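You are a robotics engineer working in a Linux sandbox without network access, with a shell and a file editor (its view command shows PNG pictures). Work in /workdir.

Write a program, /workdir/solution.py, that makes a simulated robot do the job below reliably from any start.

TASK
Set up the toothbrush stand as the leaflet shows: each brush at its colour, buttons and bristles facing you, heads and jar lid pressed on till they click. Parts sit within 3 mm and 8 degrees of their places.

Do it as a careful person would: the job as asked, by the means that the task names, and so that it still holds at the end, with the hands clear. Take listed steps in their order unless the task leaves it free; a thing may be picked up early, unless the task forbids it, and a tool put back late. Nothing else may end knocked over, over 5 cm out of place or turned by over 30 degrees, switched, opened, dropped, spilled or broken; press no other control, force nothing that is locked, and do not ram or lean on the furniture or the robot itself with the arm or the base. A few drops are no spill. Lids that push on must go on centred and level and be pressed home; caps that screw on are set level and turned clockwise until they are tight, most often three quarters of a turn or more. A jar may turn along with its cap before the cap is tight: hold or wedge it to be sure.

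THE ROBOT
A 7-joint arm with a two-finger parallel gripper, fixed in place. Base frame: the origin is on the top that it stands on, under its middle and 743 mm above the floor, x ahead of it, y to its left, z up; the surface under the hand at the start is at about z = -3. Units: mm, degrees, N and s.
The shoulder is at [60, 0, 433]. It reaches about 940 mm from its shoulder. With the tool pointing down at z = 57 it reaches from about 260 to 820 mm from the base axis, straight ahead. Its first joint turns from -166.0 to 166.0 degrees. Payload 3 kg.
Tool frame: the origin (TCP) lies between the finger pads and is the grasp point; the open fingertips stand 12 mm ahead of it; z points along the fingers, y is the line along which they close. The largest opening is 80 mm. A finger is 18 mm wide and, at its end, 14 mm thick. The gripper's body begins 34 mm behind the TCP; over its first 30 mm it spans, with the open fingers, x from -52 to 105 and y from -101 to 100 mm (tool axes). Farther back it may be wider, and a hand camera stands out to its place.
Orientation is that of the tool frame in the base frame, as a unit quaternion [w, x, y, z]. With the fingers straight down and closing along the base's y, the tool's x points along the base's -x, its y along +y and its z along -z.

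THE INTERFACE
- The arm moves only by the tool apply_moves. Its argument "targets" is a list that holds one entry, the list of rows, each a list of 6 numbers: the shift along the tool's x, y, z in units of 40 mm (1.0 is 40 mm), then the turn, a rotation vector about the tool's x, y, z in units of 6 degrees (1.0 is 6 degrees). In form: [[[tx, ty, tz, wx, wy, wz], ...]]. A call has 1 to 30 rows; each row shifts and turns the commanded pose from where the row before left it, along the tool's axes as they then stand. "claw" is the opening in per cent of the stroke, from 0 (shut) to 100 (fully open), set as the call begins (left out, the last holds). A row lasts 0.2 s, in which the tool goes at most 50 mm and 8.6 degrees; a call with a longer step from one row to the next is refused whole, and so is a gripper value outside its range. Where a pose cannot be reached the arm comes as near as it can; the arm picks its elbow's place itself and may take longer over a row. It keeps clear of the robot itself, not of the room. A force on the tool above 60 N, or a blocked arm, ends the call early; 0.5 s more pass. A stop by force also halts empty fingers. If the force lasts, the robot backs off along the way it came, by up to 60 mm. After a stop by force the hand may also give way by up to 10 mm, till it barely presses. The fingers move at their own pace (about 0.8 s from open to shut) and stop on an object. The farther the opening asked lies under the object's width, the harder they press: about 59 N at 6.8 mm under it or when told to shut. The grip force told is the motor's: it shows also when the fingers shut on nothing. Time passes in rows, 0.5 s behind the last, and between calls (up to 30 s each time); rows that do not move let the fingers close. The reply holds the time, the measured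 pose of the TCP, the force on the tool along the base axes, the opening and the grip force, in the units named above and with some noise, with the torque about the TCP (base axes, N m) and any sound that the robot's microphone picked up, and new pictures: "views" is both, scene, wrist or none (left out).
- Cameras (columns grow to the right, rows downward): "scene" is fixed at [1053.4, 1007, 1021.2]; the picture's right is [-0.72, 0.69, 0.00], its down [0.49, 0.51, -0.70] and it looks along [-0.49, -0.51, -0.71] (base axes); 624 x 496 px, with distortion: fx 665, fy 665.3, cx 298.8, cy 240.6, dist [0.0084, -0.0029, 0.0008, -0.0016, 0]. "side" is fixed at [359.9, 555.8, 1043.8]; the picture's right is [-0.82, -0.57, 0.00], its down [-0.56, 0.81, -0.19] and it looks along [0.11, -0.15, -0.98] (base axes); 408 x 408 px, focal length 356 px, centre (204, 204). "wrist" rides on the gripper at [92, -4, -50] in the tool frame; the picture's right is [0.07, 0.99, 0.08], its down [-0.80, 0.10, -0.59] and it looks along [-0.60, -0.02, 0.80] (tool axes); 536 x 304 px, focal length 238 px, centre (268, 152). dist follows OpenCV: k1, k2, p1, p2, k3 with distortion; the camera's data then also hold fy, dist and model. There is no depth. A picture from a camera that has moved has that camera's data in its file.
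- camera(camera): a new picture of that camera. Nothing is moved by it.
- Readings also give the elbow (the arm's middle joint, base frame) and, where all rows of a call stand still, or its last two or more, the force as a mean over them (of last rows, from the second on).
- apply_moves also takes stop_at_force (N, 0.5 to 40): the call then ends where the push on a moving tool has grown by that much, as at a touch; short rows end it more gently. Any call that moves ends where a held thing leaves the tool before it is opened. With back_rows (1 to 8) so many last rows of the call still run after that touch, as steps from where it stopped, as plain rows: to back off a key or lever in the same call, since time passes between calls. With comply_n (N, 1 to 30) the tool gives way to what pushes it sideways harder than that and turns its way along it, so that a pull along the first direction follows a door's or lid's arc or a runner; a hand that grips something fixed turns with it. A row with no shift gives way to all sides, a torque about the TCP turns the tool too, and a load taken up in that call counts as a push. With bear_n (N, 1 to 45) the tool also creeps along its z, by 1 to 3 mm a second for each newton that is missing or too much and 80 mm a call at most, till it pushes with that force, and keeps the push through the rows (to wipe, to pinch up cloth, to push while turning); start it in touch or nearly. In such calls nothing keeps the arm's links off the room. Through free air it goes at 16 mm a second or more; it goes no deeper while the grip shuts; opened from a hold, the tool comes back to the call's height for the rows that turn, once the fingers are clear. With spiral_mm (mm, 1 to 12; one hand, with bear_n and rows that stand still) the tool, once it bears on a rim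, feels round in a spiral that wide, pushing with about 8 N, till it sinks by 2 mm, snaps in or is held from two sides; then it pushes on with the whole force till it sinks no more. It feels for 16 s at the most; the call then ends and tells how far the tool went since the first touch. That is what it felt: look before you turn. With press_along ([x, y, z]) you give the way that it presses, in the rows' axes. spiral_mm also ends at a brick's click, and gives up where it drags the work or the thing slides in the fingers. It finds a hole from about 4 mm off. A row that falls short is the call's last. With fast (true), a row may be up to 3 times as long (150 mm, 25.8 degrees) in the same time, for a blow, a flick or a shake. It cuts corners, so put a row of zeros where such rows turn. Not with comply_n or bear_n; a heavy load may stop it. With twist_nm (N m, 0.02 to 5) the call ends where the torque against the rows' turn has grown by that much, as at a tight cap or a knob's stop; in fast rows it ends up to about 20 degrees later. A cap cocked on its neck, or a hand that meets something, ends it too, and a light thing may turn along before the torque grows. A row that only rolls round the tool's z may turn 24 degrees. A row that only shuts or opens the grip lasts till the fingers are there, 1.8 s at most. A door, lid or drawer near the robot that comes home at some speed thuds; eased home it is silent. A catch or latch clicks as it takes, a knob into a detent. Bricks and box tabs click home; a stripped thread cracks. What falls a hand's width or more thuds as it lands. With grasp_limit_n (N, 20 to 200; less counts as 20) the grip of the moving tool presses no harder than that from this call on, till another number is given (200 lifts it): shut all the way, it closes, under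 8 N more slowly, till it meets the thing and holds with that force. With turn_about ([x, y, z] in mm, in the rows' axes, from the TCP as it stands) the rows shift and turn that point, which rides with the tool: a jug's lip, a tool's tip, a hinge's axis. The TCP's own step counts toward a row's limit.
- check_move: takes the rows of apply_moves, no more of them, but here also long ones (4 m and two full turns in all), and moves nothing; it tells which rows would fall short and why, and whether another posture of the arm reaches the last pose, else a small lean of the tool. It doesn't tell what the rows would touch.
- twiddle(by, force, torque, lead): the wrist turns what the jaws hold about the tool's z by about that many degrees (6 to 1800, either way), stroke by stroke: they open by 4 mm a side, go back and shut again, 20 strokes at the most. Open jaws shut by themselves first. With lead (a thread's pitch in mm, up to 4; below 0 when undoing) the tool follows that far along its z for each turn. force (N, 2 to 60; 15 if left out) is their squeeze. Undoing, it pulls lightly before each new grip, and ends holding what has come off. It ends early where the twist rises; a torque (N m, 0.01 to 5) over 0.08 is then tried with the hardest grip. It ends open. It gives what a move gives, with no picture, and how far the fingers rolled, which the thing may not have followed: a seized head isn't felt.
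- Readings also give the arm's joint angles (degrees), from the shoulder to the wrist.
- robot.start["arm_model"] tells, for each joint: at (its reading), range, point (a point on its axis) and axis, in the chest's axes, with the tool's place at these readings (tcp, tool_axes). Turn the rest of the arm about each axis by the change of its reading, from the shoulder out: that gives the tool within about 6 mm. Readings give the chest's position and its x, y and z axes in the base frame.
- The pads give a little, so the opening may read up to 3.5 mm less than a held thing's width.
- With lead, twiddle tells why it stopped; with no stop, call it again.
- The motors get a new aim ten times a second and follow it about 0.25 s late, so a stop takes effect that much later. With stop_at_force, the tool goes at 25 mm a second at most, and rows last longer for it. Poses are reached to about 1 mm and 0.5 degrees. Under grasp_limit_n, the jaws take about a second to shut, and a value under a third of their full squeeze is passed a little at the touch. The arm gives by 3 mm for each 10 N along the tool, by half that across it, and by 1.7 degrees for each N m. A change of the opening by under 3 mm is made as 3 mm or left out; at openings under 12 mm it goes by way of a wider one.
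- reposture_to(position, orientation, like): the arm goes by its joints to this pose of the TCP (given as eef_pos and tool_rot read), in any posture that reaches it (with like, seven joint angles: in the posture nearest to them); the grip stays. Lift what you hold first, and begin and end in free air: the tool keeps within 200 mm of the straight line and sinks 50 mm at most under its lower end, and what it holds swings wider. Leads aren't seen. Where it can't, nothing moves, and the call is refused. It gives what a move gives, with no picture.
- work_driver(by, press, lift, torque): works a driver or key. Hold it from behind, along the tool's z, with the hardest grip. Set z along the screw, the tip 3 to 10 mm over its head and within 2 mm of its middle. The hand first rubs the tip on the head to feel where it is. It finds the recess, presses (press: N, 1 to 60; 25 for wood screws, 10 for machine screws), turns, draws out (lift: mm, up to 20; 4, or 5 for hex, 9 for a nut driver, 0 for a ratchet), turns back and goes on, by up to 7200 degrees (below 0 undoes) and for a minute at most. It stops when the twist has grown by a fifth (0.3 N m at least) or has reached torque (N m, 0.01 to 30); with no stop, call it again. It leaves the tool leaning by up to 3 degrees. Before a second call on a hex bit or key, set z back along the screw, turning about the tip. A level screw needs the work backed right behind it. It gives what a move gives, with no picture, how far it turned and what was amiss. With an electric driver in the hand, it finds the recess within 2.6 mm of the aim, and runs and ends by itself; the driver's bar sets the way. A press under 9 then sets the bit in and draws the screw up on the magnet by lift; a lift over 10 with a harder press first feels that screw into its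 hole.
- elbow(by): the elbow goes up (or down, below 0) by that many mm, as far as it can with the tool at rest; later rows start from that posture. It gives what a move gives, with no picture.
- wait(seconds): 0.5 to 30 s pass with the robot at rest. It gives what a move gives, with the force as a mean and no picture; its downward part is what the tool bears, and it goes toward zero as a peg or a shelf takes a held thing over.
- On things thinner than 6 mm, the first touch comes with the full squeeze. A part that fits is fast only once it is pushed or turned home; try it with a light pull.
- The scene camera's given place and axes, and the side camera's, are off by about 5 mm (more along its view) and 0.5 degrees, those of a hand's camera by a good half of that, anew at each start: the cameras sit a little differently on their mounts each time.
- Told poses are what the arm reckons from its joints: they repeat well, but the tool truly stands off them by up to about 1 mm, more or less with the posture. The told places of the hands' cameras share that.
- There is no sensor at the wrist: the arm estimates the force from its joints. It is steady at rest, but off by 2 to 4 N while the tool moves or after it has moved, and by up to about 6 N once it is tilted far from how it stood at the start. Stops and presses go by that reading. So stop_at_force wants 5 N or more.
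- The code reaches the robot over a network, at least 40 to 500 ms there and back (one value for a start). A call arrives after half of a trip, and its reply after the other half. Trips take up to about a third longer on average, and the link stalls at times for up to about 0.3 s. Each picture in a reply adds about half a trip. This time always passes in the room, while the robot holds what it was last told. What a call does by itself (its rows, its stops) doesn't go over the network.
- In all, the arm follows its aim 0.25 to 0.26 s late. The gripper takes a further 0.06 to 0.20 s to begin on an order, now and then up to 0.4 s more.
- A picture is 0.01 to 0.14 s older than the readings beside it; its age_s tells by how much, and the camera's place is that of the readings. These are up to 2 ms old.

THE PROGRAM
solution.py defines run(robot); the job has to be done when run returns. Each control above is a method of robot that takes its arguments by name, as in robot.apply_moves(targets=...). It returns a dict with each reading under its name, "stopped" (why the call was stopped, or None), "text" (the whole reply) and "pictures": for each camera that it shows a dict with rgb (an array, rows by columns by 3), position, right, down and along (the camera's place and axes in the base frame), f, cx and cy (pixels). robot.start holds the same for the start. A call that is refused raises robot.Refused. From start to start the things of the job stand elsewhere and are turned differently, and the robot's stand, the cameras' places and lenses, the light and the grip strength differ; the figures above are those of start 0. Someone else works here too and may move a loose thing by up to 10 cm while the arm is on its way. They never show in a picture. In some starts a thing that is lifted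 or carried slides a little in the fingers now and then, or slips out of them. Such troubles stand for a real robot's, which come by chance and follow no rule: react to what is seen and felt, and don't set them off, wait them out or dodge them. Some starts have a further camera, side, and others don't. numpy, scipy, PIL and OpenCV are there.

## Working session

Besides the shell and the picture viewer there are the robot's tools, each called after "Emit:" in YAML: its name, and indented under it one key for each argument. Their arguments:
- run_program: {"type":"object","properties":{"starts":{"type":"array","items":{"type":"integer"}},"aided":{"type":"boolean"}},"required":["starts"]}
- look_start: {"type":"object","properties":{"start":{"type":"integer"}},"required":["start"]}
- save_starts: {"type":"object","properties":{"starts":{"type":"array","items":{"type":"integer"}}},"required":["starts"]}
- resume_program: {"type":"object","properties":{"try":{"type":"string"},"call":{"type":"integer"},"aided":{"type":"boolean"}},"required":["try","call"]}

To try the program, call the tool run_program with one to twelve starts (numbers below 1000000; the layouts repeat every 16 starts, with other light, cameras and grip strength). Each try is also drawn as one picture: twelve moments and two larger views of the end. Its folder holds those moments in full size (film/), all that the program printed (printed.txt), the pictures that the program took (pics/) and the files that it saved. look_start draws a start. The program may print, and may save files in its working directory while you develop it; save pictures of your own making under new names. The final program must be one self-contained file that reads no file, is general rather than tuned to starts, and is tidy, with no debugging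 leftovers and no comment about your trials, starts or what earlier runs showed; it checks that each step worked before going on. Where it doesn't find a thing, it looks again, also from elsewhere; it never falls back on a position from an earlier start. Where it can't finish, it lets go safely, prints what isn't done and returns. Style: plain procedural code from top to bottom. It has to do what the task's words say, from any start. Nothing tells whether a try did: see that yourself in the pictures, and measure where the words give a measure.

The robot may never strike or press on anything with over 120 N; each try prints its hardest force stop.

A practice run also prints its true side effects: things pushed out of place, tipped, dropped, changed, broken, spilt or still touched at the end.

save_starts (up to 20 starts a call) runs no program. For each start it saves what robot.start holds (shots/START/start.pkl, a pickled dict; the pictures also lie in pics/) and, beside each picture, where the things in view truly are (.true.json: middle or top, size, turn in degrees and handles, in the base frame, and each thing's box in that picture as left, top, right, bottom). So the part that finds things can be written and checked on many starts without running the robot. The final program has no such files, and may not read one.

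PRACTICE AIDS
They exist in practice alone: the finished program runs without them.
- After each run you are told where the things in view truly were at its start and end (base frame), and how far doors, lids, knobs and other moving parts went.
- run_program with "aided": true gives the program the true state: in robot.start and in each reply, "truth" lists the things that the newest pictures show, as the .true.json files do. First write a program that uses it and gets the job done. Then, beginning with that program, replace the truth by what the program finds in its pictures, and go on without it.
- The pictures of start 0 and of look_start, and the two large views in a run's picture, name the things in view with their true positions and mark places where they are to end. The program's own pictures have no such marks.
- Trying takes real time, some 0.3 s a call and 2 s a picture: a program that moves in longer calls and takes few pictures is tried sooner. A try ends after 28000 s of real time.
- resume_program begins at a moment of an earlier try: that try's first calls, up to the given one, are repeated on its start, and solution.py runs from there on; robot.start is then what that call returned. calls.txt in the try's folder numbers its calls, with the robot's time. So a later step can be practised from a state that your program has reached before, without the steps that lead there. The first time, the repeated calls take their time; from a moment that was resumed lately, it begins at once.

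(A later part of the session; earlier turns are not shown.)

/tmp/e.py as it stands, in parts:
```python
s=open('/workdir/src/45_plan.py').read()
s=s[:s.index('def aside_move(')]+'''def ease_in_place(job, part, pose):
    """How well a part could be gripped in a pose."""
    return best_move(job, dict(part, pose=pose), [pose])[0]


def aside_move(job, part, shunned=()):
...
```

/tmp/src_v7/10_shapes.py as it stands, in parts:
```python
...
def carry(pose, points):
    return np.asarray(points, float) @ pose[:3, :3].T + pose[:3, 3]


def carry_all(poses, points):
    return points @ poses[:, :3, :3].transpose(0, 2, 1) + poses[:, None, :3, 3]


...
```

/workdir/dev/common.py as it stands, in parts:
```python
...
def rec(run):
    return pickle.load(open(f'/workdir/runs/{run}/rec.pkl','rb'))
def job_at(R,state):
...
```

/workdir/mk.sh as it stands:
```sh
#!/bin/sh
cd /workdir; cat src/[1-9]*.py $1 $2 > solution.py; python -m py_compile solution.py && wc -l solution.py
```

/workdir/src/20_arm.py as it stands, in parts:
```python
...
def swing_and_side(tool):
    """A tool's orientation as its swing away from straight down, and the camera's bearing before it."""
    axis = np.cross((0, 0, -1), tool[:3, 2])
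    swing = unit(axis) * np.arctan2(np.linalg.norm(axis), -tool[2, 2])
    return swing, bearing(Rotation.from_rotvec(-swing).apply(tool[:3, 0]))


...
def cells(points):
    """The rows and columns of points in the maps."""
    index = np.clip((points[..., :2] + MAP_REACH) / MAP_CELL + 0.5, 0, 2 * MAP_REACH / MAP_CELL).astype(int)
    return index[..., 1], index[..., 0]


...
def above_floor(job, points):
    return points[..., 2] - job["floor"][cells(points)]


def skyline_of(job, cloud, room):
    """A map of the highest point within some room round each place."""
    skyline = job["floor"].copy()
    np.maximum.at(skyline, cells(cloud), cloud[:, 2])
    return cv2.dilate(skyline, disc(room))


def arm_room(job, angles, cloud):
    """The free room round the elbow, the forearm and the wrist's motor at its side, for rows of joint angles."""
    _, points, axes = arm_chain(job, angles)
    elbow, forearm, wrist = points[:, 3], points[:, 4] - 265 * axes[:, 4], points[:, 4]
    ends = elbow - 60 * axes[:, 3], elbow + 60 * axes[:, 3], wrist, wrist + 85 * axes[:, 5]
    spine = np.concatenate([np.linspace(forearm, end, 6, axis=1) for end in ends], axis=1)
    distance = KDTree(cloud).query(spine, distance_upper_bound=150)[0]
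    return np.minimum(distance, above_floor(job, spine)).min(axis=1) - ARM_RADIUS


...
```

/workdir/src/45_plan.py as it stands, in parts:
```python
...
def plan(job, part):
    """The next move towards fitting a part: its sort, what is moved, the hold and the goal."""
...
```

View /workdir/runs/035_start111/film.png

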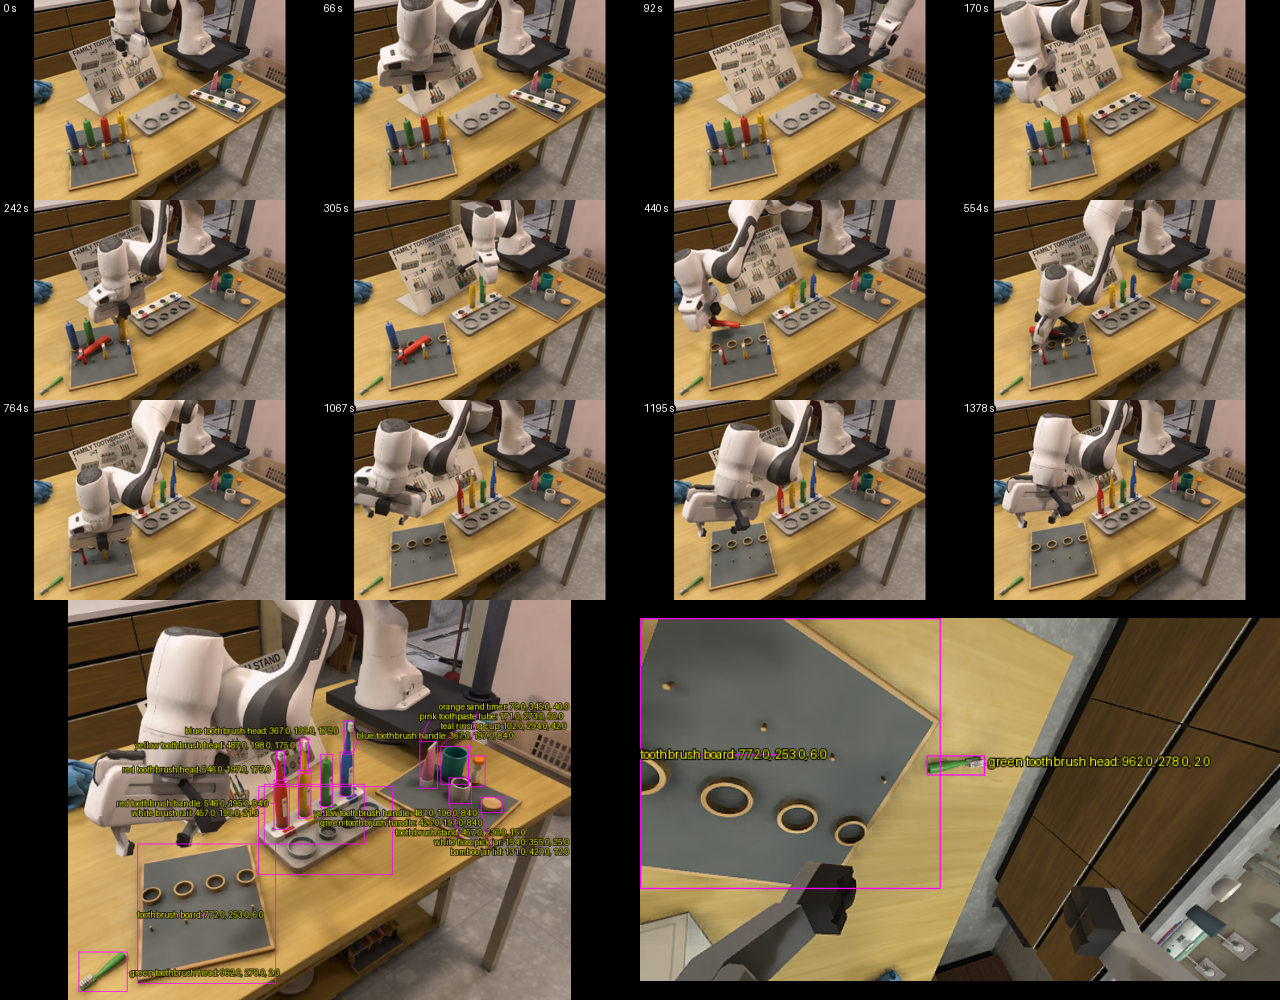

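```bash
cd /workdir && cat src/40_survey.py
```

```text
# ---------------------------------------------------------------- the survey

def new_job(robot):
    job = {"robot": robot, "clicks": 0, "held": None, "waiting": None, "grip": None, "table": 0.0, "size": 1.0,
           "camera_error": np.eye(4), "parts": [], "holes": {}, "squash": 0.0, "missed": [],
           "floor": np.full(table_grid((0, 0), MAP_REACH, 0, MAP_CELL).shape[:2], LEAFLET_HEIGHT + 40, np.float32),
           "things": {"robot": new_thing("robot", ROBOT_MOUNT, np.eye(4), spacing=14)}}
    note(job, robot.start)
    job["first_tool"] = job["tool"]
    job["shoulder"] = np.add(robot.start["chest position"], robot.start["arm_model"]["point"][0])
    job["mount"] = inverse(job["tool"]) @ new_view(job, robot.start["pictures"]["wrist"], True)["told"]
    job["hand"] = new_thing("hand", hand_shape(job["mount"][:3, 3]), spacing=11)
    return job


def new_parts(job):
    """The loose parts in the leaflet's order, each with the name of what it goes on."""
    listed = [("rail", "white", "stand")] + [("handle", colour, "rail") for colour in BRUSH_COLOURS]
    listed += [("head", colour, colour + " handle") for colour in BRUSH_COLOURS]
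    listed += [("cup", "teal", "stand"), ("tube", "pink", "stand"), ("timer", "orange", "stand"),
               ("jar", "white", "stand"), ("lid", "bamboo", "jar")]
    parts = []
    for kind, colour, base in listed:
        name = f"{colour} {kind}" if colour in BRUSH_COLOURS else kind
        part = new_thing(name, resized(SHAPES[kind], job["size"]), None, kind, colour)
        points, normals, paints = surface_of(part["shape"], 2.0)
        painted = np.flatnonzero([paint in ("own", "inside", "white") for paint in paints])
        chosen = np.random.default_rng(0).permutation(painted)[:260]
        part.update(base=base, samples=(points[chosen], normals[chosen], paints[chosen]), placed=False, tries=0,
                    tried=[], last_place=None)
        job["things"][name] = part
        parts.append(part)
    return parts


def outward_at(job, place):
    return bearing(place - job["shoulder"])


def look_at(job, target, side, slant, distance):
    """A picture of a point, from as near the wished bearing, slant and distance as the arm can get."""
    changes = product(range(-170, 181, 10), (0, 12, -12, 24), (0, 50, 110), (0, 25, -25, 50, -50))
    changes = sorted(changes, key=lambda change: np.abs(change) @ (1, 1.5, 0.4, 0.35))
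    cloud = obstacles(job)
    for first in range(0, len(changes), 120):
        tools = np.array([view_pose(job, target, side + a, slant + b, distance + c, d)
                          for a, b, c, d in changes[first:first + 120]])
        angles, spare = postures(job, tools)
        height = np.minimum(above_floor(job, carry_all(tools, job["hand"]["cloud"])).min(axis=1),
                            tools[:, 2, 3] - job["table"] - 160)
        for tool in tools[(spare > 7) & (arm_room(job, angles, cloud) > 15) & (height > TRAVEL_ROOM)]:
            if room_round(finger_shapes(80) + job["hand"]["shape"], tool, cloud) >= TRAVEL_ROOM:
                travel(job, tool, 80)
                return snap(job)
    raise Trouble("no pose for a picture is in reach")


def spot_leaflet(job, views, places):
    """The leaflet: a slab through the features in one steep plane, with its sides where edges run up that plane."""
    heights = places[:, 2] - job["table"]
    places = places[(heights > 25) & (heights < LEAFLET_HEIGHT)]
    best = places[:0]
    for a, b, c in np.random.default_rng(0).choice(places, (600, 3)) if len(places) else ():
        normal = unit(np.cross(b - a, c - a))
        inside = places[np.abs((places - a) @ normal) < 5]
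        if 0.3 < abs(normal[2]) < 0.7 and len(inside) > len(best):
            best = inside
    if len(best) < 15:
        return None
    middle = best.mean(axis=0)
    back = np.linalg.svd(best - middle, full_matrices=False)[2][2]
    back *= -np.sign(back[2])
    pose = frame(middle, bearing(back) - 90, 0, np.degrees(np.arcsin(back[2])))
    pose = pose @ frame((0, 0, (job["table"] - middle[2]) / pose[2, 2]))
    across = np.arange(-460, 461, 2)
    grid = carry(pose, [[(x, 0, z) for x in across] for z in range(4, 170, 2)])
    upright = edge_field(views, grid)[..., 0].mean(axis=0)
    lines = np.array([np.interp(across + side * LEAFLET_WIDTH / 2, across, upright) for side in (-1, 0, 1)])
    match = (lines.sum(axis=0) + lines.min(axis=0)) * (np.abs(across) < LEAFLET_WIDTH / 2)
    shape = [block(0, LEAFLET_HEIGHT / pose[2, 2], LEAFLET_WIDTH / 2 + (6 if match.max() > 1 else 150), 2)]
    return new_thing("leaflet", shape, pose @ frame((across[match.argmax()], 0, 0)), spacing=10)


def survey_stand(job):
    """Finds the stand, the table's height, the parts' size and the leaflet, from above all that may be there."""
    scene = new_view(job, job["robot"].start["pictures"]["scene"], False)
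    eye, along = scene["pose"][:3, 3], scene["pose"][:3, 2]
    middle = eye - along * eye[2] / along[2]
    pose, match = match_from_above([scene], SHAPES["stand"], middle, 350, 0)
    views = []
    for turn in (0, 30, -30):
        target = pose[:3, 3] if match > 0.35 else middle
        for side, slant in ((100, 13), (170, -7), (240, 3), (305, 18), (365, 6)):
            views.append(look_at(job, target, outward_at(job, target) + side + turn, slant, 420))
        places = calibrate(job, views)
        pose, match = match_from_above(views, SHAPES["stand"], target, 350, 0)
        stand = new_thing("stand", SHAPES["stand"])
        pose, support, job["size"] = fit_outline(job, stand, pose, views, (5, 5, 8, 0, 0, 3, 4),
                                                 reaches=(5, 4, 3, 3, 2, 2, 1.5, 1))
        job["table"] = pose[2, 3]
        leaflet = spot_leaflet(job, views, places)
        if support > 0.4 and leaflet:
            job["things"]["stand"] = new_thing("stand", resized(SHAPES["stand"], job["size"]), pose, "stand")
            job["things"]["leaflet"], job["floor"][:] = leaflet, job["table"] + BOARD_TOP
            return views
    raise Trouble("the stand and its leaflet were not found")


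def search_all(job, parts, views, middle, reach):
    """Looks for standing parts, the large ones first. Gives those that were not found."""
    parts = sorted(parts, key=lambda part: -np.prod(part["high"] - part["low"]))
    trusts = {}
    for part in parts:
        part["pose"] = None
    for part in parts + parts:
        if trusts.get(part["name"], 0) < SURE:
            trusts[part["name"]], part["pose"] = search(job, part, views, middle, reach)
    return [part for part in parts if trusts[part["name"]] < FOUND]


def map_table(job, views):
    """Maps the floor under the parts with the boards and their collars, the table's edge, and the bare level spots."""
    grid = table_grid((0, 0), MAP_REACH, job["table"] + BOARD_TOP / 2, MAP_CELL)
    shown = np.array([pick_out(free_pixels(view, others(job)), project(view, grid)) > 0.99 for view in views])
    colours = [pick_out(view["rgb"], project(view, grid)) for view in views]
    colours = np.sort(np.where(shown[..., None], colours, 255), axis=0)
    colours = np.log(np.take_along_axis(colours, shown.sum(axis=0)[None, ..., None] // 2, axis=0)[0] + 5.0)

    def round_about(things, radius):
        under = np.zeros(grid.shape[:2], np.uint8)
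        for thing in things:
            under[cells(carry(thing["pose"], thing["cloud"]))] = 1
        return cv2.dilate(under, disc(radius)) > 0

    def unlikeness(sample):
        change = colours - np.median(colours[sample & shown.any(axis=0)], axis=0)
        return np.maximum(np.ptp(change, axis=2) / 0.22, np.abs(change.mean(axis=2)) / 0.6)

    def same_surface(sample, limit):
        alike = np.uint8((unlikeness(sample) < limit) & shown.any(axis=0))
        regions = cv2.connectedComponents(cv2.morphologyEx(alike, cv2.MORPH_OPEN, disc(5)), connectivity=4)[1]
        counts = np.bincount(regions[sample & (regions > 0)])
        return np.isin(regions, np.flatnonzero(counts > 0.06 * counts.sum()))

    wood = round_about([job["things"]["stand"]], 30)
    bare = same_surface(wood, 1)
    job["floor"][:] = job["table"]
    for brushes in (True, False):
        parts = [part for part in job["parts"] if (part["colour"] in BRUSH_COLOURS) == brushes
                 and part["pose"] is not None and part["pose"][2, 3] > job["table"] + BOARD_TOP / 2]
        if parts:
            felt = same_surface(round_about(parts, 20), np.minimum(0.6 * unlikeness(wood), 1))
            felt = felt & round_about(parts, 170) | round_about(parts, 0)
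            middle, (width, length), angle = cv2.minAreaRect(cv2.findNonZero(np.uint8(felt)))
            corners = cv2.boxPoints((middle, (width + 3, length + 3), angle)).round().astype(np.int32)
            cv2.fillConvexPoly(job["floor"], corners, job["table"] + BOARD_TOP * job["size"])
    bare |= job["floor"] > job["table"] + 1
    top = cv2.fillConvexPoly(np.uint8(bare), cv2.convexHull(cv2.findNonZero(np.uint8(bare))), 1)
    job["inland"] = cv2.distanceTransform(top, cv2.DIST_L2, 5) * MAP_CELL
    pegs = round_about([part for part in others(job) if part["kind"] == "head"], 40)
    level = cv2.morphologyEx(job["floor"], cv2.MORPH_GRADIENT, disc(32)) < 1
    good = (level & ~pegs & (cv2.erode(np.uint8(bare), disc(32)) > 0) & (job["inland"] > 55))[::6, ::6]
    job["spots"] = np.dstack([grid[..., :2], job["floor"]])[::6, ::6][good]


def survey(job):
    """Finds the stand and all the parts, calibrates the hand camera on the way, and maps the table."""
    views = survey_stand(job)
    stand, scene = job["things"]["stand"], snap(job, "scene")
    middle = stand["pose"][:3, 3]
    job["grey"] = {"wrist": stand_grey(job, views), "scene": stand_grey(job, [scene])}
    parts = new_parts(job)
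    search_all(job, parts, views + [scene], middle, TABLE_REACH)
    for brushes in (True, False):
        places = [carry(part["pose"], part["middle"]) for part in parts
                  if part["pose"] is not None and (part["colour"] in BRUSH_COLOURS) == brushes]
        for side, slant in ((295, 20), (210, 15), (110, 20)) if places else ():
            target = np.median(places, axis=0)
            views.append(look_at(job, target, outward_at(job, target) + side, slant, 300))
        for side, slant in ((130, 3), (230, 23)) if brushes else ():
            views.append(look_at(job, middle, outward_at(job, middle) + side, slant, 270))
    calibrate(job, views)
    pose, _, factor = fit_outline(job, stand, stand["pose"], views, (2, 2, 3, 0, 0, 1, 2))
    job["size"], job["table"] = job["size"] * factor, pose[2, 3]
    job["things"]["stand"] = new_thing("stand", resized(SHAPES["stand"], job["size"]), pose, "stand")
    job["parts"] = new_parts(job)
    for part in search_all(job, job["parts"], views, middle, TABLE_REACH):
        part["pose"], part["last_place"] = None, middle if part["pose"] is None else part["pose"][:3, 3]
    map_table(job, views)
    for part in job["parts"]:
        if part["kind"] == "handle" and part["pose"] is not None:
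            guess_button(job, part, views)
            name = part["colour"] + " collar"
            job["things"][name] = new_thing(name, resized(COLLAR, job["size"]), part["pose"])


# ---------------------------------------------------------------- keeping track

def standing(part):
    return tilt_of(part["pose"]) < STANDING_TILT


def middle_of(thing):
    return carry(thing["pose"], thing["middle"])


def seat_of(job, part):
    """The pose in which a part belongs."""
    if part["kind"] == "handle":
        at = job["holes"][part["colour"]], HOLE_Y, 0
    elif part["kind"] in RINGS:
        at = RINGS[part["kind"]][0], RING_Y, PLATE_TOP
    else:
        at = {"rail": (0, PIN_Y, PLATE_TOP), "head": (0, 0, HANDLE_TOP),
              "lid": (0, 0, JAR_TOP - LID_PLUG)}[part["kind"]]
    place = carry(job["things"][part["base"]]["pose"], np.multiply(at, job["size"]))
    return frame(place, yaw_of(job["things"]["stand"]["pose"]))


def has_base(job, part):
    """Whether the thing that a part goes on is in its place."""
    return job["things"][part["base"]].get("placed", True)


def free_turns(part):
    """The turns about its own axis after which a part sits just as well."""
    return {"rail": (0,), "handle": (0,), "head": (0,), "tube": (0, 180)}.get(part["kind"], ANY_SIDE)


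def at_seat(job, part, pose):
    """Whether a pose is the part's seat. The seats fit closely, so a part is either in or well out."""
    miss = inverse(seat_of(job, part)) @ pose
    return np.hypot(*miss[:2, 3]) < 9 and abs(miss[2, 3]) < 6 and tilt_of(miss) < 7


def in_plain_sight(job, thing, view):
    points = carry(thing["pose"], thing["cloud"][::len(thing["cloud"]) // 60])
    shown = pick_out(open_pixels(view), project(view, points)) > 0
    return np.mean(shown & ~hidden(others(job, thing), points, view["pose"][:3, 3])) > 0.6


def measure_again(job, part, views):
    """A part's trust and pose near where it was. Height and tilt take two pictures, its way round takes three."""
    free = 0.1 if len(views) < 2 else 0.3 if tilt_of(part["pose"]) < 2 and len(views) < 3 else 2
    slack = 2, 2, free, free, free, 4 * (LOOKS[part["kind"]][2] > 0 or not standing(part))
    poses = ways_round(part, part["pose"], False) if len(views) > 2 and not part["placed"] else [part["pose"]]
    return most_trusted(measure(job, part, views, [pose], None, slack, True) for pose in poses)


def move_stand(job, pose):
    """Notes a new pose of the stand, and so of all that is fitted on it."""
    stand = job["things"]["stand"]
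    for thing in [part for part in job["parts"] if part["placed"]] + [stand]:
        thing["pose"] = pose @ inverse(stand["pose"]) @ thing["pose"]


def take_stock(job, place):
    """Looks at a place from three sides, and notes how the things there stand or lie now."""
    views = [look_at(job, place, outward_at(job, place) + side, slant, 320)
             for side, slant in ((300, 32), (190, 15), (70, 32))]
    stand = job["things"]["stand"]
    if np.linalg.norm(stand["pose"][:3, 3] - place) < 150:
        starts = stand["pose"], match_from_above(views, stand["shape"], place, 200, job["table"])[0]
        move_stand(job, most_trusted(best_fit(job, stand, pose, views, (3, 3, 0, 0, 0, 2))[::-1] for pose in starts)[1])
    doubtful = []
    for part in sorted(job["parts"], key=lambda part: -np.prod(part["high"] - part["low"])):
        if part["pose"] is None:
            doubtful.append((part, (0.0, None)))
        elif sum(in_plain_sight(job, part, view) for view in views) > 1 \
                and np.linalg.norm(middle_of(part) - place) < 260:
            part["last_place"], found = middle_of(part), measure_again(job, part, views)
            if found[0] > SURE and not part["placed"]:
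                part["pose"] = found[1]
            elif not (found[0] > STILL_THERE and part["placed"] and at_seat(job, part, found[1])):
                doubtful.append((part, found))
                part["pose"] = part["pose"] if part["placed"] else None
    for part, found in doubtful:
        trust, pose = most_trusted([found, search(job, part, views, place, 280)])
        if has_base(job, part):
            seats = [raised(seat, height) for seat in ways_round(part, seat_of(job, part), False)
                     for height in (0, 6, 12)]
            trust, pose = most_trusted([(trust, pose), measure(job, part, views, seats, None, (3, 3, 3, 3, 3, 6))])
        if trust < SURE or part["kind"] in ("cup", "jar", "lid", "rail"):
            trust, pose = most_trusted([(trust + 0.04, pose), search(job, part, views, place, 280, True)])
        if trust > SURE and not at_seat(job, part, pose) if part["placed"] else trust > FOUND:
            part["pose"] = pose
            if part["kind"] == "timer":    # it is the same either way up
                part["pose"] = max(ways_round(part, pose, True), key=lambda way: way[2, 2])
            if part["kind"] == "handle":
                guess_button(job, part, views)
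    for part in job["parts"]:
        if part["placed"] and not (has_base(job, part) and at_seat(job, part, part["pose"])):
            part["placed"] = False
            if part["kind"] in CLICKING:    # what has clicked on is not pulled off again
                part["tries"] = MOST_TRIES


def find_again(job, part):
    """Looks for a lost part: first round its last place, then wherever its colour shows on the table."""
    take_stock(job, part["last_place"])
    if part["pose"] is None:
        stand = job["things"]["stand"]["pose"]
        across = frame(stand[:3, 3], yaw_of(job["things"]["leaflet"]["pose"]))
        places = [carry(across, (x, 0, 0)) for x in (-330, 0, 330)]
        views = [look_at(job, place, outward_at(job, place) + side, 10, 480) for place in places for side in (100, 280)]
        views.append(snap(job, "scene"))
        for place in colour_patches(job, part, views, stand[:3, 3], TABLE_REACH, [job["table"] + 15]):
            if part["pose"] is None and np.linalg.norm(place - job["shoulder"]) < 980:
                take_stock(job, place)
    if part["pose"] is None:
        raise Trouble(f"the {part['name']} was not found")
```

```bash
cd /workdir && grep -n 'floor' src/*.py | cut -c1-190
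```

```text
src/20_arm.py:88:def above_floor(job, points):
src/20_arm.py:89:    return points[..., 2] - job["floor"][cells(points)]
src/20_arm.py:94:    skyline = job["floor"].copy()
src/20_arm.py:106:    return np.minimum(distance, above_floor(job, spine)).min(axis=1) - ARM_RADIUS
src/35_find.py:112:def match_from_above(views, shape, middle, reach, floor, known=()):
src/35_find.py:115:    grid = table_grid(middle, reach + 165, floor + top, spacing)
src/35_find.py:127:            best = match, frame((*grid[row + half, column + half, :2], floor), yaw)
src/35_find.py:155:    for floor in (job["table"] + BOARD_TOP * job["size"], job["table"]):
src/35_find.py:157:            pose = match_from_above(views, top_pieces(part), middle, reach, floor, others(job, part))[0]
src/35_find.py:161:            for patch in colour_patches(job, part, views, middle, reach, [floor + height]):
src/35_find.py:213:    heights = above_floor(job, carry(pose, part["cloud"]))
src/40_survey.py:8:           "floor": np.full(table_grid((0, 0), MAP_REACH, 0, MAP_CELL).shape[:2], LEAFLET_HEIGHT + 40, np.float32),
src/40_survey.py:51:        height = np.minimum(above_floor(job, carry_all(tools, job["hand"]["cloud"])).min(axis=1),
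src/40_survey.py:106:            job["things"]["leaflet"], job["floor"][:] = leaflet, job["table"] + BOARD_TOP
src/40_survey.py:124:    """Maps the floor under the parts with the boards and their collars, the table's edge, and the bare level spots."""
src/40_survey.py:149:    job["floor"][:] = job["table"]
src/40_survey.py:158:            cv2.fillConvexPoly(job["floor"], corners, job["table"] + BOARD_TOP * job["size"])
src/40_survey.py:159:    bare |= job["floor"] > job["table"] + 1
src/40_survey.py:163:    level = cv2.morphologyEx(job["floor"], cv2.MORPH_GRADIENT, disc(32)) < 1
src/40_survey.py:165:    job["spots"] = np.dstack([grid[..., :2], job["floor"]])[::6, ::6][good]
src/45_plan.py:81:    _, firsts, same = np.unique(np.int32(np.floor(likeness + 0.3)), axis=0, return_index=True, return_inverse=True)
src/45_plan.py:85:    fingers, body = (above_floor(job, carry_all(tools, points)).min(axis=1)
src/45_plan.py:159:        return above_floor(job, points).min() > -2 and job["inland"][cells(points)].min() > 10 \
src/45_plan.py:203:    ground[:, 2] = job["floor"][cells(ground)]
```

```bash
cd /workdir && cp -r src /tmp/src_v8 && python - <<'E'
p='/workdir/src/45_plan.py'; s=open(p).read()
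a='''    fingers, body = (above_floor(job, carry_all(tools, points)).min(axis=1)
                     for points in (corners, job["hand"]["cloud"][::3]))
'''
b='''    fingers, body = above_floor(job, carry_all(tools, corners)).min(axis=1), room_under_hand(job, tools)
'''
assert a in s; s=s.replace(a,b); open(p,'w').write(s)
p='/workdir/src/20_arm.py'; s=open(p).read()
a='''def arm_room(job, angles, cloud):'''
b='''def room_under_hand(job, tools):
    """How high the hand's body is over the floor and the leaflet. Coming from above, it cannot get under either."""
    leaflet, points = job["things"]["leaflet"], carry_all(tools, job["hand"]["cloud"][::3])
    return (points[..., 2] - skyline_of(job, carry(leaflet["pose"], leaflet["cloud"]), 12)[cells(points)]).min(axis=1)


def arm_room(job, angles, cloud):'''
assert a in s; s=s.replace(a,b); open(p,'w').write(s)
E
cat > /tmp/t111b.py <<'E'
exec(open('/workdir/dev/common.py').read())
new=room_under_hand
def old(job,tools): return above_floor(job, carry_all(tools, job["hand"]["cloud"][::3])).min(axis=1)
import sys
for run in sys.argv[1:]:
    R=rec(run); nd=0; n=0
    for st in R['states']:
        if st[0]!='plan': continue
        if run.endswith('111') and st[2]>330: continue
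        out=[]
        for f in (old,new):
            room_under_hand=f
            job=job_at(R,st[3]); part=job['things'][st[1]]
            try:
                sort,m,hold,goal=plan(job,part); out.append((sort,m['name'],hold,goal))
            except Trouble as e: out.append((str(e),'',np.eye(4),np.eye(4)))
        n+=1
        if out[0][:2]!=out[1][:2] or not np.allclose(out[0][2],out[1][2]) or not np.allclose(out[0][3],out[1][3]):
            nd+=1
            for o in out:
                t=o[3]@o[2]; sw,sd=swing_and_side(t); print(run,st[1],st[2],o[:2],o[3][:3,3],'side %.0f lean %.0f'%(sd,np.degrees(np.linalg.norm(sw))),new(job,t[None]))
    print(run,n,'plans',nd,'differ',flush=True)
E
(python /tmp/t111b.py 035_start111 035_start106 035_start107 035_start112 > /tmp/o1.txt 2>&1 &  python /tmp/t111b.py 035_start108 035_start109 035_start110 035_start113 > /tmp/o2.txt 2>&1; wait); cat /tmp/o1.txt /tmp/o2.txt
```

```text
035_start111 red handle 169 ('aside', 'red handle') [816.  -24.   -5.6] side 60 lean 82 [-215.41]
035_start111 red handle 169 ('aside', 'red handle') [816.   48.   -5.6] side -60 lean 75 [22.8]
035_start111 red handle 198 ('aside', 'red handle') [816.   48.   -5.6] side -60 lean 75 [4.21]
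035_start111 red handle 198 ('aside', 'red handle') [816.   48.   -5.6] side -60 lean 75 [22.8]
035_start111 13 plans 2 differ
035_start106 15 plans 0 differ
035_start107 16 plans 0 differ
035_start112 14 plans 0 differ
035_start108 18 plans 0 differ
035_start109 16 plans 0 differ
035_start110 14 plans 0 differ
035_start113 14 plans 0 differ
```

```bash
cd /workdir && ./mk.sh && python dev/lint.py; grep -c "dev hook" solution.py; grep -n "truth\|open(" solution.py | head
```

```text
2088 solution.py
unused ['run']
work UNDEFINED {'trouble'}
run UNDEFINED {'trouble'}
0 long
0
```

Emit:
run_program:
  starts: [114,115,116,117,118,119,120,121,122,123]

```text
start 114: the program ran to its end; ended at 878 s after 352 calls; force stops 0; side effects: none; picture: runs/036_start114/film.png
truly, at the start (base frame, mm): toothbrush stand middle [462.0, 244.0, 16.0], turned 123.0 degrees; white brush rail middle [323.0, 422.0, 14.0], turned 34.0 degrees; red toothbrush handle middle [573.0, -25.0, 76.0], turned -108.0 degrees; red toothbrush head middle [652.0, -47.0, 43.0], turned 106.0 degrees; yellow toothbrush handle middle [605.0, -72.0, 76.0], turned -41.0 degrees; yellow toothbrush head middle [646.0, 21.0, 43.0], turned 110.0 degrees; green toothbrush handle middle [541.0, 23.0, 76.0], turned 95.0 degrees; green toothbrush head middle [689.0, -102.0, 43.0], turned 142.0 degrees; blue toothbrush handle middle [637.0, -119.0, 76.0], turned -17.0 degrees; blue toothbrush head middle [613.0, 82.0, 43.0], turned 105.0 degrees; teal rinsing cup middle [181.0, 497.0, 43.0], turned -37.0 degrees; pink toothpaste tube middle [226.0, 437.0, 62.0], turned 74.0 degrees; orange sand timer middle [273.0, 558.0, 42.0], turned -83.0 degrees; white floss pick jar middle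 [315.0, 489.0, 27.0], turned 49.0 degrees; bamboo jar lid middle [328.0, 558.0, 14.0], turned 89.0 degrees; rinsing things board middle [277.0, 474.0, 1.0], turned 121.0 degrees
truly, at the end (base frame, mm): toothbrush stand middle [462.0, 244.0, 16.0], turned 123.0 degrees; white brush rail middle [432.0, 224.0, 21.0], turned 123.0 degrees; red toothbrush handle middle [477.0, 148.0, 84.0], turned 123.0 degrees; red toothbrush head middle [479.0, 149.0, 174.0], turned 121.0 degrees; yellow toothbrush handle middle [446.0, 198.0, 84.0], turned 120.0 degrees; yellow toothbrush head middle [448.0, 199.0, 174.0], turned 124.0 degrees; green toothbrush handle middle [413.0, 247.0, 84.0], turned 123.0 degrees; green toothbrush head middle [415.0, 248.0, 174.0], turned 122.0 degrees; blue toothbrush handle middle [382.0, 297.0, 84.0], turned 120.0 degrees; blue toothbrush head middle [383.0, 298.0, 174.0], turned 122.0 degrees; teal rinsing cup middle [540.0, 183.0, 51.0], turned -134.0 degrees; pink toothpaste tube middle [503.0, 240.0, 69.0], turned 122.0 degrees; orange sand timer middle [473.0, 288.0, 49.0], turned -90.0 degrees; white floss pick jar middle [439.0, 340.0, 34.0], turned 23.0 degrees; bamboo jar lid middle [439.0, 340.0, 57.0], turned 72.0 degrees; brush stand leaflet middle [189.0, 148.0, 129.0], turned 120.0 degrees
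The stand is set up.

start 115: the program ran to its end; ended at 888 s after 388 calls; force stops 0; side effects: none; picture: runs/036_start115/film.png
truly, at the start (base frame, mm): toothbrush stand middle [559.0, 130.0, 11.0], turned 137.0 degrees; white brush rail middle [374.0, 304.0, 10.0], turned 61.0 degrees; red toothbrush handle middle [780.0, -8.0, 70.0], turned 143.0 degrees; red toothbrush head middle [812.0, 50.0, 38.0], turned 81.0 degrees; yellow toothbrush handle middle [745.0, 35.0, 70.0], turned 48.0 degrees; yellow toothbrush head middle [789.0, 70.0, 38.0], turned 142.0 degrees; green toothbrush handle middle [815.0, -51.0, 70.0], turned -105.0 degrees; green toothbrush head middle [862.0, -18.0, 38.0], turned 148.0 degrees; blue toothbrush handle middle [849.0, -93.0, 70.0], turned 153.0 degrees; blue toothbrush head middle [898.0, -31.0, 38.0], turned 166.0 degrees; teal rinsing cup middle [220.0, 354.0, 38.0], turned -44.0 degrees; pink toothpaste tube middle [264.0, 325.0, 55.0], turned -101.0 degrees; orange sand timer middle [245.0, 438.0, 36.0], turned -84.0 degrees; white floss pick jar middle [294.0, 387.0, 22.0], turned 112.0 degrees; bamboo jar lid middle [278.0, 471.0, 10.0], turned 117.0 degrees; brush stand leaflet middle [425.0, -79.0, 125.0], turned 134.0 degrees
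truly, at the end (base frame, mm): toothbrush stand middle [560.0, 130.0, 11.0], turned 137.0 degrees; white brush rail middle [536.0, 104.0, 17.0], turned 137.0 degrees; red toothbrush handle middle [597.0, 43.0, 77.0], turned 138.0 degrees; red toothbrush head middle [599.0, 45.0, 164.0], turned 137.0 degrees; yellow toothbrush handle middle [554.0, 83.0, 77.0], turned 137.0 degrees; yellow toothbrush head middle [556.0, 84.0, 164.0], turned 135.0 degrees; green toothbrush handle middle [514.0, 121.0, 77.0], turned 138.0 degrees; green toothbrush head middle [515.0, 123.0, 164.0], turned 138.0 degrees; blue toothbrush handle middle [472.0, 160.0, 77.0], turned 135.0 degrees; blue toothbrush head middle [473.0, 161.0, 164.0], turned 140.0 degrees; teal rinsing cup middle [646.0, 92.0, 45.0], turned -57.0 degrees; pink toothpaste tube middle [598.0, 137.0, 63.0], turned -47.0 degrees; orange sand timer middle [559.0, 173.0, 44.0], turned -108.0 degrees; white floss pick jar middle [516.0, 215.0, 29.0], turned 169.0 degrees; bamboo jar lid middle [516.0, 215.0, 51.0], turned 168.0 degrees; brush stand leaflet middle [425.0, -79.0, 125.0], turned 134.0 degrees
Setback: the timer slipped out of the fingers
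Setback: the lid slipped out of the fingers
The stand is set up.

start 116: the program ran to its end; ended at 719 s after 340 calls; force stops 0; side effects: none; picture: runs/036_start116/film.png
truly, at the start (base frame, mm): toothbrush stand middle [329.0, 354.0, 13.0], turned 134.0 degrees; white brush rail middle [265.0, 626.0, 12.0], turned 61.0 degrees; red toothbrush handle middle [591.0, 89.0, 70.0], turned 124.0 degrees; red toothbrush head middle [686.0, 101.0, 39.0], turned 162.0 degrees; yellow toothbrush handle middle [558.0, 132.0, 70.0], turned 21.0 degrees; yellow toothbrush head middle [619.0, 163.0, 39.0], turned 125.0 degrees; green toothbrush handle middle [624.0, 45.0, 70.0], turned 29.0 degrees; green toothbrush head middle [627.0, 113.0, 39.0], turned 131.0 degrees; blue toothbrush handle middle [525.0, 175.0, 70.0], turned -177.0 degrees; blue toothbrush head middle [589.0, 208.0, 39.0], turned 120.0 degrees; teal rinsing cup middle [109.0, 639.0, 39.0], turned 73.0 degrees; pink toothpaste tube middle [194.0, 604.0, 57.0], turned -146.0 degrees; orange sand timer middle [144.0, 705.0, 38.0], turned -34.0 degrees; white floss pick jar middle [221.0, 701.0, 24.0], turned 173.0 degrees; bamboo jar lid middle [177.0, 752.0, 12.0], turned 141.0 degrees; toothbrush board middle [597.0, 127.0, 4.0], turned 127.0 degrees
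truly, at the end (base frame, mm): toothbrush stand middle [329.0, 354.0, 13.0], turned 134.0 degrees; white brush rail middle [304.0, 330.0, 18.0], turned 135.0 degrees; red toothbrush handle middle [363.0, 268.0, 78.0], turned 135.0 degrees; red toothbrush head middle [364.0, 269.0, 164.0], turned 135.0 degrees; yellow toothbrush handle middle [322.0, 308.0, 78.0], turned 135.0 degrees; yellow toothbrush head middle [324.0, 309.0, 164.0], turned 135.0 degrees; green toothbrush handle middle [282.0, 348.0, 78.0], turned 133.0 degrees; green toothbrush head middle [284.0, 349.0, 164.0], turned 134.0 degrees; blue toothbrush handle middle [242.0, 387.0, 78.0], turned 134.0 degrees; blue toothbrush head middle [244.0, 389.0, 164.0], turned 135.0 degrees; teal rinsing cup middle [414.0, 312.0, 46.0], turned -42.0 degrees; pink toothpaste tube middle [367.0, 359.0, 63.0], turned -45.0 degrees; orange sand timer middle [330.0, 397.0, 45.0], turned 68.0 degrees; white floss pick jar middle [288.0, 440.0, 30.0], turned -153.0 degrees; bamboo jar lid middle [288.0, 440.0, 52.0], turned -44.0 degrees; brush stand leaflet middle [140.0, 194.0, 126.0], turned 128.0 degrees
The stand is set up.

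start 117: the program ran to its end; ended at 856 s after 346 calls; force stops 0; side effects: none; picture: runs/036_start117/film.png
truly, at the start (base frame, mm): toothbrush stand middle [361.0, 321.0, 12.0], turned 152.0 degrees; white brush rail middle [153.0, 548.0, 11.0], turned 26.0 degrees; red toothbrush handle middle [645.0, 94.0, 72.0], turned -78.0 degrees; red toothbrush head middle [667.0, 161.0, 39.0], turned -179.0 degrees; yellow toothbrush handle middle [502.0, 182.0, 72.0], turned 177.0 degrees; yellow toothbrush head middle [618.0, 183.0, 39.0], turned 156.0 degrees; green toothbrush handle middle [597.0, 123.0, 72.0], turned -32.0 degrees; green toothbrush head middle [590.0, 230.0, 39.0], turned 149.0 degrees; blue toothbrush handle middle [550.0, 153.0, 72.0], turned -116.0 degrees; blue toothbrush head middle [529.0, 228.0, 39.0], turned 136.0 degrees; teal rinsing cup middle [60.0, 646.0, 39.0], turned -109.0 degrees; pink toothpaste tube middle [90.0, 579.0, 57.0], turned 154.0 degrees; orange sand timer middle [120.0, 696.0, 38.0], turned -168.0 degrees; white floss pick jar middle [139.0, 617.0, 23.0], turned 111.0 degrees; bamboo jar lid middle [158.0, 735.0, 11.0], turned -165.0 degrees; brush stand leaflet middle [135.0, 227.0, 126.0], turned 134.0 degrees
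truly, at the end (base frame, mm): toothbrush stand middle [361.0, 322.0, 12.0], turned 152.0 degrees; white brush rail middle [344.0, 291.0, 18.0], turned 152.0 degrees; red toothbrush handle middle [420.0, 248.0, 79.0], turned 152.0 degrees; red toothbrush head middle [421.0, 250.0, 168.0], turned 153.0 degrees; yellow toothbrush handle middle [368.0, 275.0, 79.0], turned 152.0 degrees; yellow toothbrush head middle [369.0, 276.0, 168.0], turned 152.0 degrees; green toothbrush handle middle [317.0, 301.0, 79.0], turned 155.0 degrees; green toothbrush head middle [318.0, 303.0, 168.0], turned 153.0 degrees; blue toothbrush handle middle [265.0, 329.0, 79.0], turned 150.0 degrees; blue toothbrush head middle [266.0, 330.0, 168.0], turned 152.0 degrees; teal rinsing cup middle [457.0, 308.0, 47.0], turned 172.0 degrees; pink toothpaste tube middle [396.0, 339.0, 64.0], turned 153.0 degrees; orange sand timer middle [349.0, 364.0, 45.0], turned -113.0 degrees; white floss pick jar middle [294.0, 393.0, 31.0], turned -157.0 degrees; bamboo jar lid middle [294.0, 393.0, 53.0], turned 7.0 degrees; brush stand leaflet middle [135.0, 227.0, 126.0], turned 134.0 degrees
The stand is set up.

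start 118: the program ran to its end; ended at 1379 s after 534 calls; force stops 0; side effects: none; picture: runs/036_start118/film.png
truly, at the start (base frame, mm): toothbrush stand middle [443.0, 336.0, 14.0], turned -175.0 degrees; white brush rail middle [177.0, 350.0, 13.0], turned 104.0 degrees; red toothbrush handle middle [630.0, 213.0, 75.0], turned -143.0 degrees; red toothbrush head middle [821.0, 208.0, 42.0], turned 148.0 degrees; yellow toothbrush handle middle [735.0, 169.0, 75.0], turned -22.0 degrees; yellow toothbrush head middle [654.0, 256.0, 42.0], turned -170.0 degrees; green toothbrush handle middle [788.0, 147.0, 75.0], turned 180.0 degrees; green toothbrush head middle [785.0, 228.0, 42.0], turned 162.0 degrees; blue toothbrush handle middle [683.0, 191.0, 75.0], turned 48.0 degrees; blue toothbrush head middle [686.0, 250.0, 42.0], turned 171.0 degrees; teal rinsing cup middle [47.0, 260.0, 42.0], turned -77.0 degrees; pink toothpaste tube middle [143.0, 271.0, 60.0], turned 96.0 degrees; orange sand timer middle [21.0, 311.0, 41.0], turned -47.0 degrees; white floss pick jar middle [77.0, 365.0, 26.0], turned 146.0 degrees; bamboo jar lid middle [32.0, 413.0, 13.0], turned -4.0 degrees; brush stand leaflet middle [437.0, -39.0, 127.0], turned 166.0 degrees
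truly, at the end (base frame, mm): toothbrush stand middle [444.0, 337.0, 14.0], turned -175.0 degrees; white brush rail middle [447.0, 300.0, 20.0], turned -175.0 degrees; red toothbrush handle middle [536.0, 305.0, 83.0], turned -178.0 degrees; red toothbrush head middle [535.0, 307.0, 173.0], turned -175.0 degrees; yellow toothbrush handle middle [476.0, 299.0, 83.0], turned -174.0 degrees; yellow toothbrush head middle [476.0, 302.0, 173.0], turned -176.0 degrees; green toothbrush handle middle [417.0, 295.0, 83.0], turned -175.0 degrees; green toothbrush head middle [417.0, 297.0, 173.0], turned -176.0 degrees; blue toothbrush handle middle [358.0, 290.0, 83.0], turned -177.0 degrees; blue toothbrush head middle [358.0, 292.0, 173.0], turned -174.0 degrees; teal rinsing cup middle [536.0, 376.0, 50.0], turned -112.0 degrees; pink toothpaste tube middle [465.0, 371.0, 68.0], turned -176.0 degrees; orange sand timer middle [410.0, 366.0, 48.0], turned 69.0 degrees; white floss pick jar middle [349.0, 361.0, 33.0], turned 122.0 degrees; bamboo jar lid middle [349.0, 361.0, 56.0], turned 111.0 degrees; rinsing things board middle [115.0, 335.0, 0.0], turned -165.0 degrees
Setback: the rail slipped out of the fingers
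Setback: the fingers met something at the rail
Setback: the fingers met something at the rail
Setback: the green handle slipped out of the fingers
Setback: the green handle slipped out of the fingers
Setback: the jar is not where it was
Setback: the lid slipped out of the fingers
The stand is set up.

start 119: the program ran to its end; ended at 1287 s after 396 calls; force stops 0; side effects: none; picture: runs/036_start119/film.png
truly, at the start (base frame, mm): toothbrush stand middle [466.0, 294.0, 17.0], turned 121.0 degrees; white brush rail middle [267.0, 476.0, 16.0], turned 35.0 degrees; red toothbrush handle middle [568.0, 117.0, 75.0], turned -47.0 degrees; red toothbrush head middle [648.0, 105.0, 43.0], turned 94.0 degrees; yellow toothbrush handle middle [601.0, 74.0, 75.0], turned -69.0 degrees; yellow toothbrush head middle [734.0, 40.0, 43.0], turned 120.0 degrees; green toothbrush handle middle [668.0, -10.0, 75.0], turned 116.0 degrees; green toothbrush head middle [610.0, 151.0, 43.0], turned 123.0 degrees; blue toothbrush handle middle [635.0, 32.0, 75.0], turned -101.0 degrees; blue toothbrush head middle [689.0, 105.0, 43.0], turned 124.0 degrees; teal rinsing cup middle [167.0, 587.0, 43.0], turned -117.0 degrees; pink toothpaste tube middle [202.0, 525.0, 61.0], turned -113.0 degrees; orange sand timer middle [242.0, 628.0, 42.0], turned -166.0 degrees; white floss pick jar middle [251.0, 560.0, 28.0], turned -74.0 degrees; bamboo jar lid middle [289.0, 653.0, 16.0], turned -175.0 degrees; brush stand leaflet middle [319.0, 66.0, 132.0], turned 127.0 degrees
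truly, at the end (base frame, mm): toothbrush stand middle [450.0, 316.0, 17.0], turned 128.0 degrees; white brush rail middle [422.0, 295.0, 23.0], turned 128.0 degrees; red toothbrush handle middle [472.0, 227.0, 82.0], turned 128.0 degrees; red toothbrush head middle [474.0, 229.0, 167.0], turned 125.0 degrees; yellow toothbrush handle middle [436.0, 272.0, 82.0], turned 128.0 degrees; yellow toothbrush head middle [438.0, 273.0, 167.0], turned 128.0 degrees; green toothbrush handle middle [402.0, 316.0, 82.0], turned 125.0 degrees; green toothbrush head middle [673.0, 170.0, 43.0], turned 180.0 degrees; blue toothbrush handle middle [370.0, 360.0, 82.0], turned 125.0 degrees; blue toothbrush head middle [372.0, 361.0, 167.0], turned 127.0 degrees; teal rinsing cup middle [167.0, 587.0, 43.0], turned -117.0 degrees; pink toothpaste tube middle [202.0, 525.0, 61.0], turned -113.0 degrees; orange sand timer middle [242.0, 628.0, 42.0], turned -166.0 degrees; white floss pick jar middle [251.0, 560.0, 28.0], turned -74.0 degrees; bamboo jar lid middle [289.0, 653.0, 16.0], turned -175.0 degrees; toothbrush board middle [639.0, 70.0, 9.0], turned 128.0 degrees
Setback: the rail slipped out of the fingers
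Setback: the green head slipped out of the fingers
Not fitted: green head, cup, tube, timer, jar, lid

start 120: the program ran to its end; ended at 766 s after 347 calls; force stops 0; side effects: none; picture: runs/036_start120/film.png
truly, at the start (base frame, mm): toothbrush stand middle [389.0, 370.0, 11.0], turned 145.0 degrees; white brush rail middle [259.0, 576.0, 10.0], turned 50.0 degrees; red toothbrush handle middle [525.0, 182.0, 71.0], turned 120.0 degrees; red toothbrush head middle [659.0, 129.0, 38.0], turned 135.0 degrees; yellow toothbrush handle middle [633.0, 53.0, 71.0], turned 156.0 degrees; yellow toothbrush head middle [701.0, 114.0, 38.0], turned 152.0 degrees; green toothbrush handle middle [597.0, 96.0, 71.0], turned -54.0 degrees; green toothbrush head middle [613.0, 214.0, 38.0], turned 141.0 degrees; blue toothbrush handle middle [561.0, 139.0, 71.0], turned -130.0 degrees; blue toothbrush head middle [579.0, 215.0, 38.0], turned 80.0 degrees; teal rinsing cup middle [119.0, 631.0, 39.0], turned 130.0 degrees; pink toothpaste tube middle [189.0, 581.0, 56.0], turned -2.0 degrees; orange sand timer middle [141.0, 688.0, 37.0], turned 64.0 degrees; white floss pick jar middle [218.0, 657.0, 23.0], turned 54.0 degrees; bamboo jar lid middle [232.0, 728.0, 10.0], turned 27.0 degrees; brush stand leaflet middle [157.0, 258.0, 125.0], turned 135.0 degrees
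truly, at the end (base frame, mm): toothbrush stand middle [389.0, 371.0, 11.0], turned 145.0 degrees; white brush rail middle [369.0, 342.0, 17.0], turned 145.0 degrees; red toothbrush handle middle [440.0, 291.0, 78.0], turned 144.0 degrees; red toothbrush head middle [441.0, 292.0, 167.0], turned 145.0 degrees; yellow toothbrush handle middle [392.0, 323.0, 78.0], turned 145.0 degrees; yellow toothbrush head middle [393.0, 325.0, 167.0], turned 146.0 degrees; green toothbrush handle middle [343.0, 357.0, 78.0], turned 142.0 degrees; green toothbrush head middle [345.0, 359.0, 167.0], turned 143.0 degrees; blue toothbrush handle middle [296.0, 390.0, 78.0], turned 143.0 degrees; blue toothbrush head middle [297.0, 392.0, 167.0], turned 146.0 degrees; teal rinsing cup middle [482.0, 346.0, 46.0], turned 56.0 degrees; pink toothpaste tube middle [427.0, 383.0, 63.0], turned -34.0 degrees; orange sand timer middle [382.0, 415.0, 44.0], turned 101.0 degrees; white floss pick jar middle [331.0, 449.0, 30.0], turned 89.0 degrees; bamboo jar lid middle [331.0, 449.0, 52.0], turned 162.0 degrees; brush stand leaflet middle [157.0, 258.0, 125.0], turned 135.0 degrees
The stand is set up.

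start 121: the program ran to its end; ended at 906 s after 370 calls; force stops 0; side effects: none; picture: runs/036_start121/film.png
truly, at the start (base frame, mm): toothbrush stand middle [462.0, 244.0, 11.0], turned 152.0 degrees; white brush rail middle [232.0, 410.0, 9.0], turned 44.0 degrees; red toothbrush handle middle [690.0, 91.0, 72.0], turned 34.0 degrees; red toothbrush head middle [814.0, 110.0, 39.0], turned 118.0 degrees; yellow toothbrush handle middle [800.0, 60.0, 72.0], turned 159.0 degrees; yellow toothbrush head middle [727.0, 162.0, 39.0], turned 166.0 degrees; green toothbrush handle middle [745.0, 76.0, 72.0], turned -32.0 degrees; green toothbrush head middle [655.0, 194.0, 39.0], turned -164.0 degrees; blue toothbrush handle middle [635.0, 107.0, 72.0], turned -140.0 degrees; blue toothbrush head middle [778.0, 155.0, 39.0], turned 155.0 degrees; teal rinsing cup middle [92.0, 469.0, 39.0], turned 144.0 degrees; pink toothpaste tube middle [140.0, 423.0, 57.0], turned -31.0 degrees; orange sand timer middle [140.0, 513.0, 37.0], turned 43.0 degrees; white floss pick jar middle [184.0, 469.0, 22.0], turned 149.0 degrees; bamboo jar lid middle [214.0, 553.0, 9.0], turned 27.0 degrees; brush stand leaflet middle [403.0, -20.0, 124.0], turned 146.0 degrees
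truly, at the end (base frame, mm): toothbrush stand middle [462.0, 245.0, 11.0], turned 151.0 degrees; white brush rail middle [444.0, 214.0, 17.0], turned 151.0 degrees; red toothbrush handle middle [520.0, 168.0, 80.0], turned 150.0 degrees; red toothbrush head middle [521.0, 169.0, 170.0], turned 149.0 degrees; yellow toothbrush handle middle [469.0, 197.0, 80.0], turned 150.0 degrees; yellow toothbrush head middle [470.0, 199.0, 170.0], turned 151.0 degrees; green toothbrush handle middle [416.0, 225.0, 80.0], turned 149.0 degrees; green toothbrush head middle [417.0, 227.0, 170.0], turned 151.0 degrees; blue toothbrush handle middle [365.0, 255.0, 80.0], turned 152.0 degrees; blue toothbrush head middle [366.0, 256.0, 170.0], turned 151.0 degrees; teal rinsing cup middle [559.0, 229.0, 46.0], turned 65.0 degrees; pink toothpaste tube middle [499.0, 262.0, 65.0], turned -32.0 degrees; orange sand timer middle [450.0, 289.0, 45.0], turned 77.0 degrees; white floss pick jar middle [396.0, 319.0, 30.0], turned -140.0 degrees; bamboo jar lid middle [396.0, 319.0, 53.0], turned 26.0 degrees; brush stand leaflet middle [403.0, -20.0, 124.0], turned 146.0 degrees
The stand is set up.

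start 122: the simulator could not run this start; take another

start 123: the program ran to its end; ended at 857 s after 364 calls; force stops 0; side effects: none; picture: runs/036_start123/film.png
truly, at the start (base frame, mm): toothbrush stand middle [483.0, 176.0, 15.0], turned 146.0 degrees; white brush rail middle [371.0, 398.0, 14.0], turned 61.0 degrees; red toothbrush handle middle [805.0, 1.0, 73.0], turned 46.0 degrees; red toothbrush head middle [776.0, 107.0, 41.0], turned 134.0 degrees; yellow toothbrush handle middle [759.0, 31.0, 73.0], turned -57.0 degrees; yellow toothbrush head middle [729.0, 120.0, 41.0], turned 158.0 degrees; green toothbrush handle middle [714.0, 60.0, 73.0], turned 135.0 degrees; green toothbrush head middle [827.0, 49.0, 41.0], turned 133.0 degrees; blue toothbrush handle middle [669.0, 90.0, 73.0], turned 61.0 degrees; blue toothbrush head middle [701.0, 133.0, 41.0], turned 123.0 degrees; teal rinsing cup middle [206.0, 408.0, 41.0], turned -158.0 degrees; pink toothpaste tube middle [277.0, 376.0, 59.0], turned 169.0 degrees; orange sand timer middle [253.0, 504.0, 40.0], turned 138.0 degrees; white floss pick jar middle [289.0, 437.0, 26.0], turned 48.0 degrees; bamboo jar lid middle [316.0, 533.0, 14.0], turned -68.0 degrees; brush stand leaflet middle [366.0, 1.0, 129.0], turned 149.0 degrees
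truly, at the end (base frame, mm): toothbrush stand middle [484.0, 176.0, 15.0], turned 146.0 degrees; white brush rail middle [464.0, 147.0, 21.0], turned 146.0 degrees; red toothbrush handle middle [532.0, 97.0, 80.0], turned 142.0 degrees; red toothbrush head middle [533.0, 99.0, 166.0], turned 146.0 degrees; yellow toothbrush handle middle [486.0, 129.0, 80.0], turned 145.0 degrees; yellow toothbrush head middle [487.0, 131.0, 166.0], turned 146.0 degrees; green toothbrush handle middle [439.0, 161.0, 80.0], turned 146.0 degrees; green toothbrush head middle [440.0, 163.0, 166.0], turned 146.0 degrees; blue toothbrush handle middle [392.0, 193.0, 80.0], turned 147.0 degrees; blue toothbrush head middle [394.0, 195.0, 166.0], turned 145.0 degrees; teal rinsing cup middle [574.0, 152.0, 48.0], turned -2.0 degrees; pink toothpaste tube middle [520.0, 189.0, 66.0], turned 147.0 degrees; orange sand timer middle [476.0, 218.0, 47.0], turned -140.0 degrees; white floss pick jar middle [428.0, 251.0, 33.0], turned 123.0 degrees; bamboo jar lid middle [428.0, 251.0, 54.0], turned -102.0 degrees; brush stand leaflet middle [366.0, 1.0, 129.0], turned 149.0 degrees
Setback: the rail is not where it was
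The stand is set up.
```

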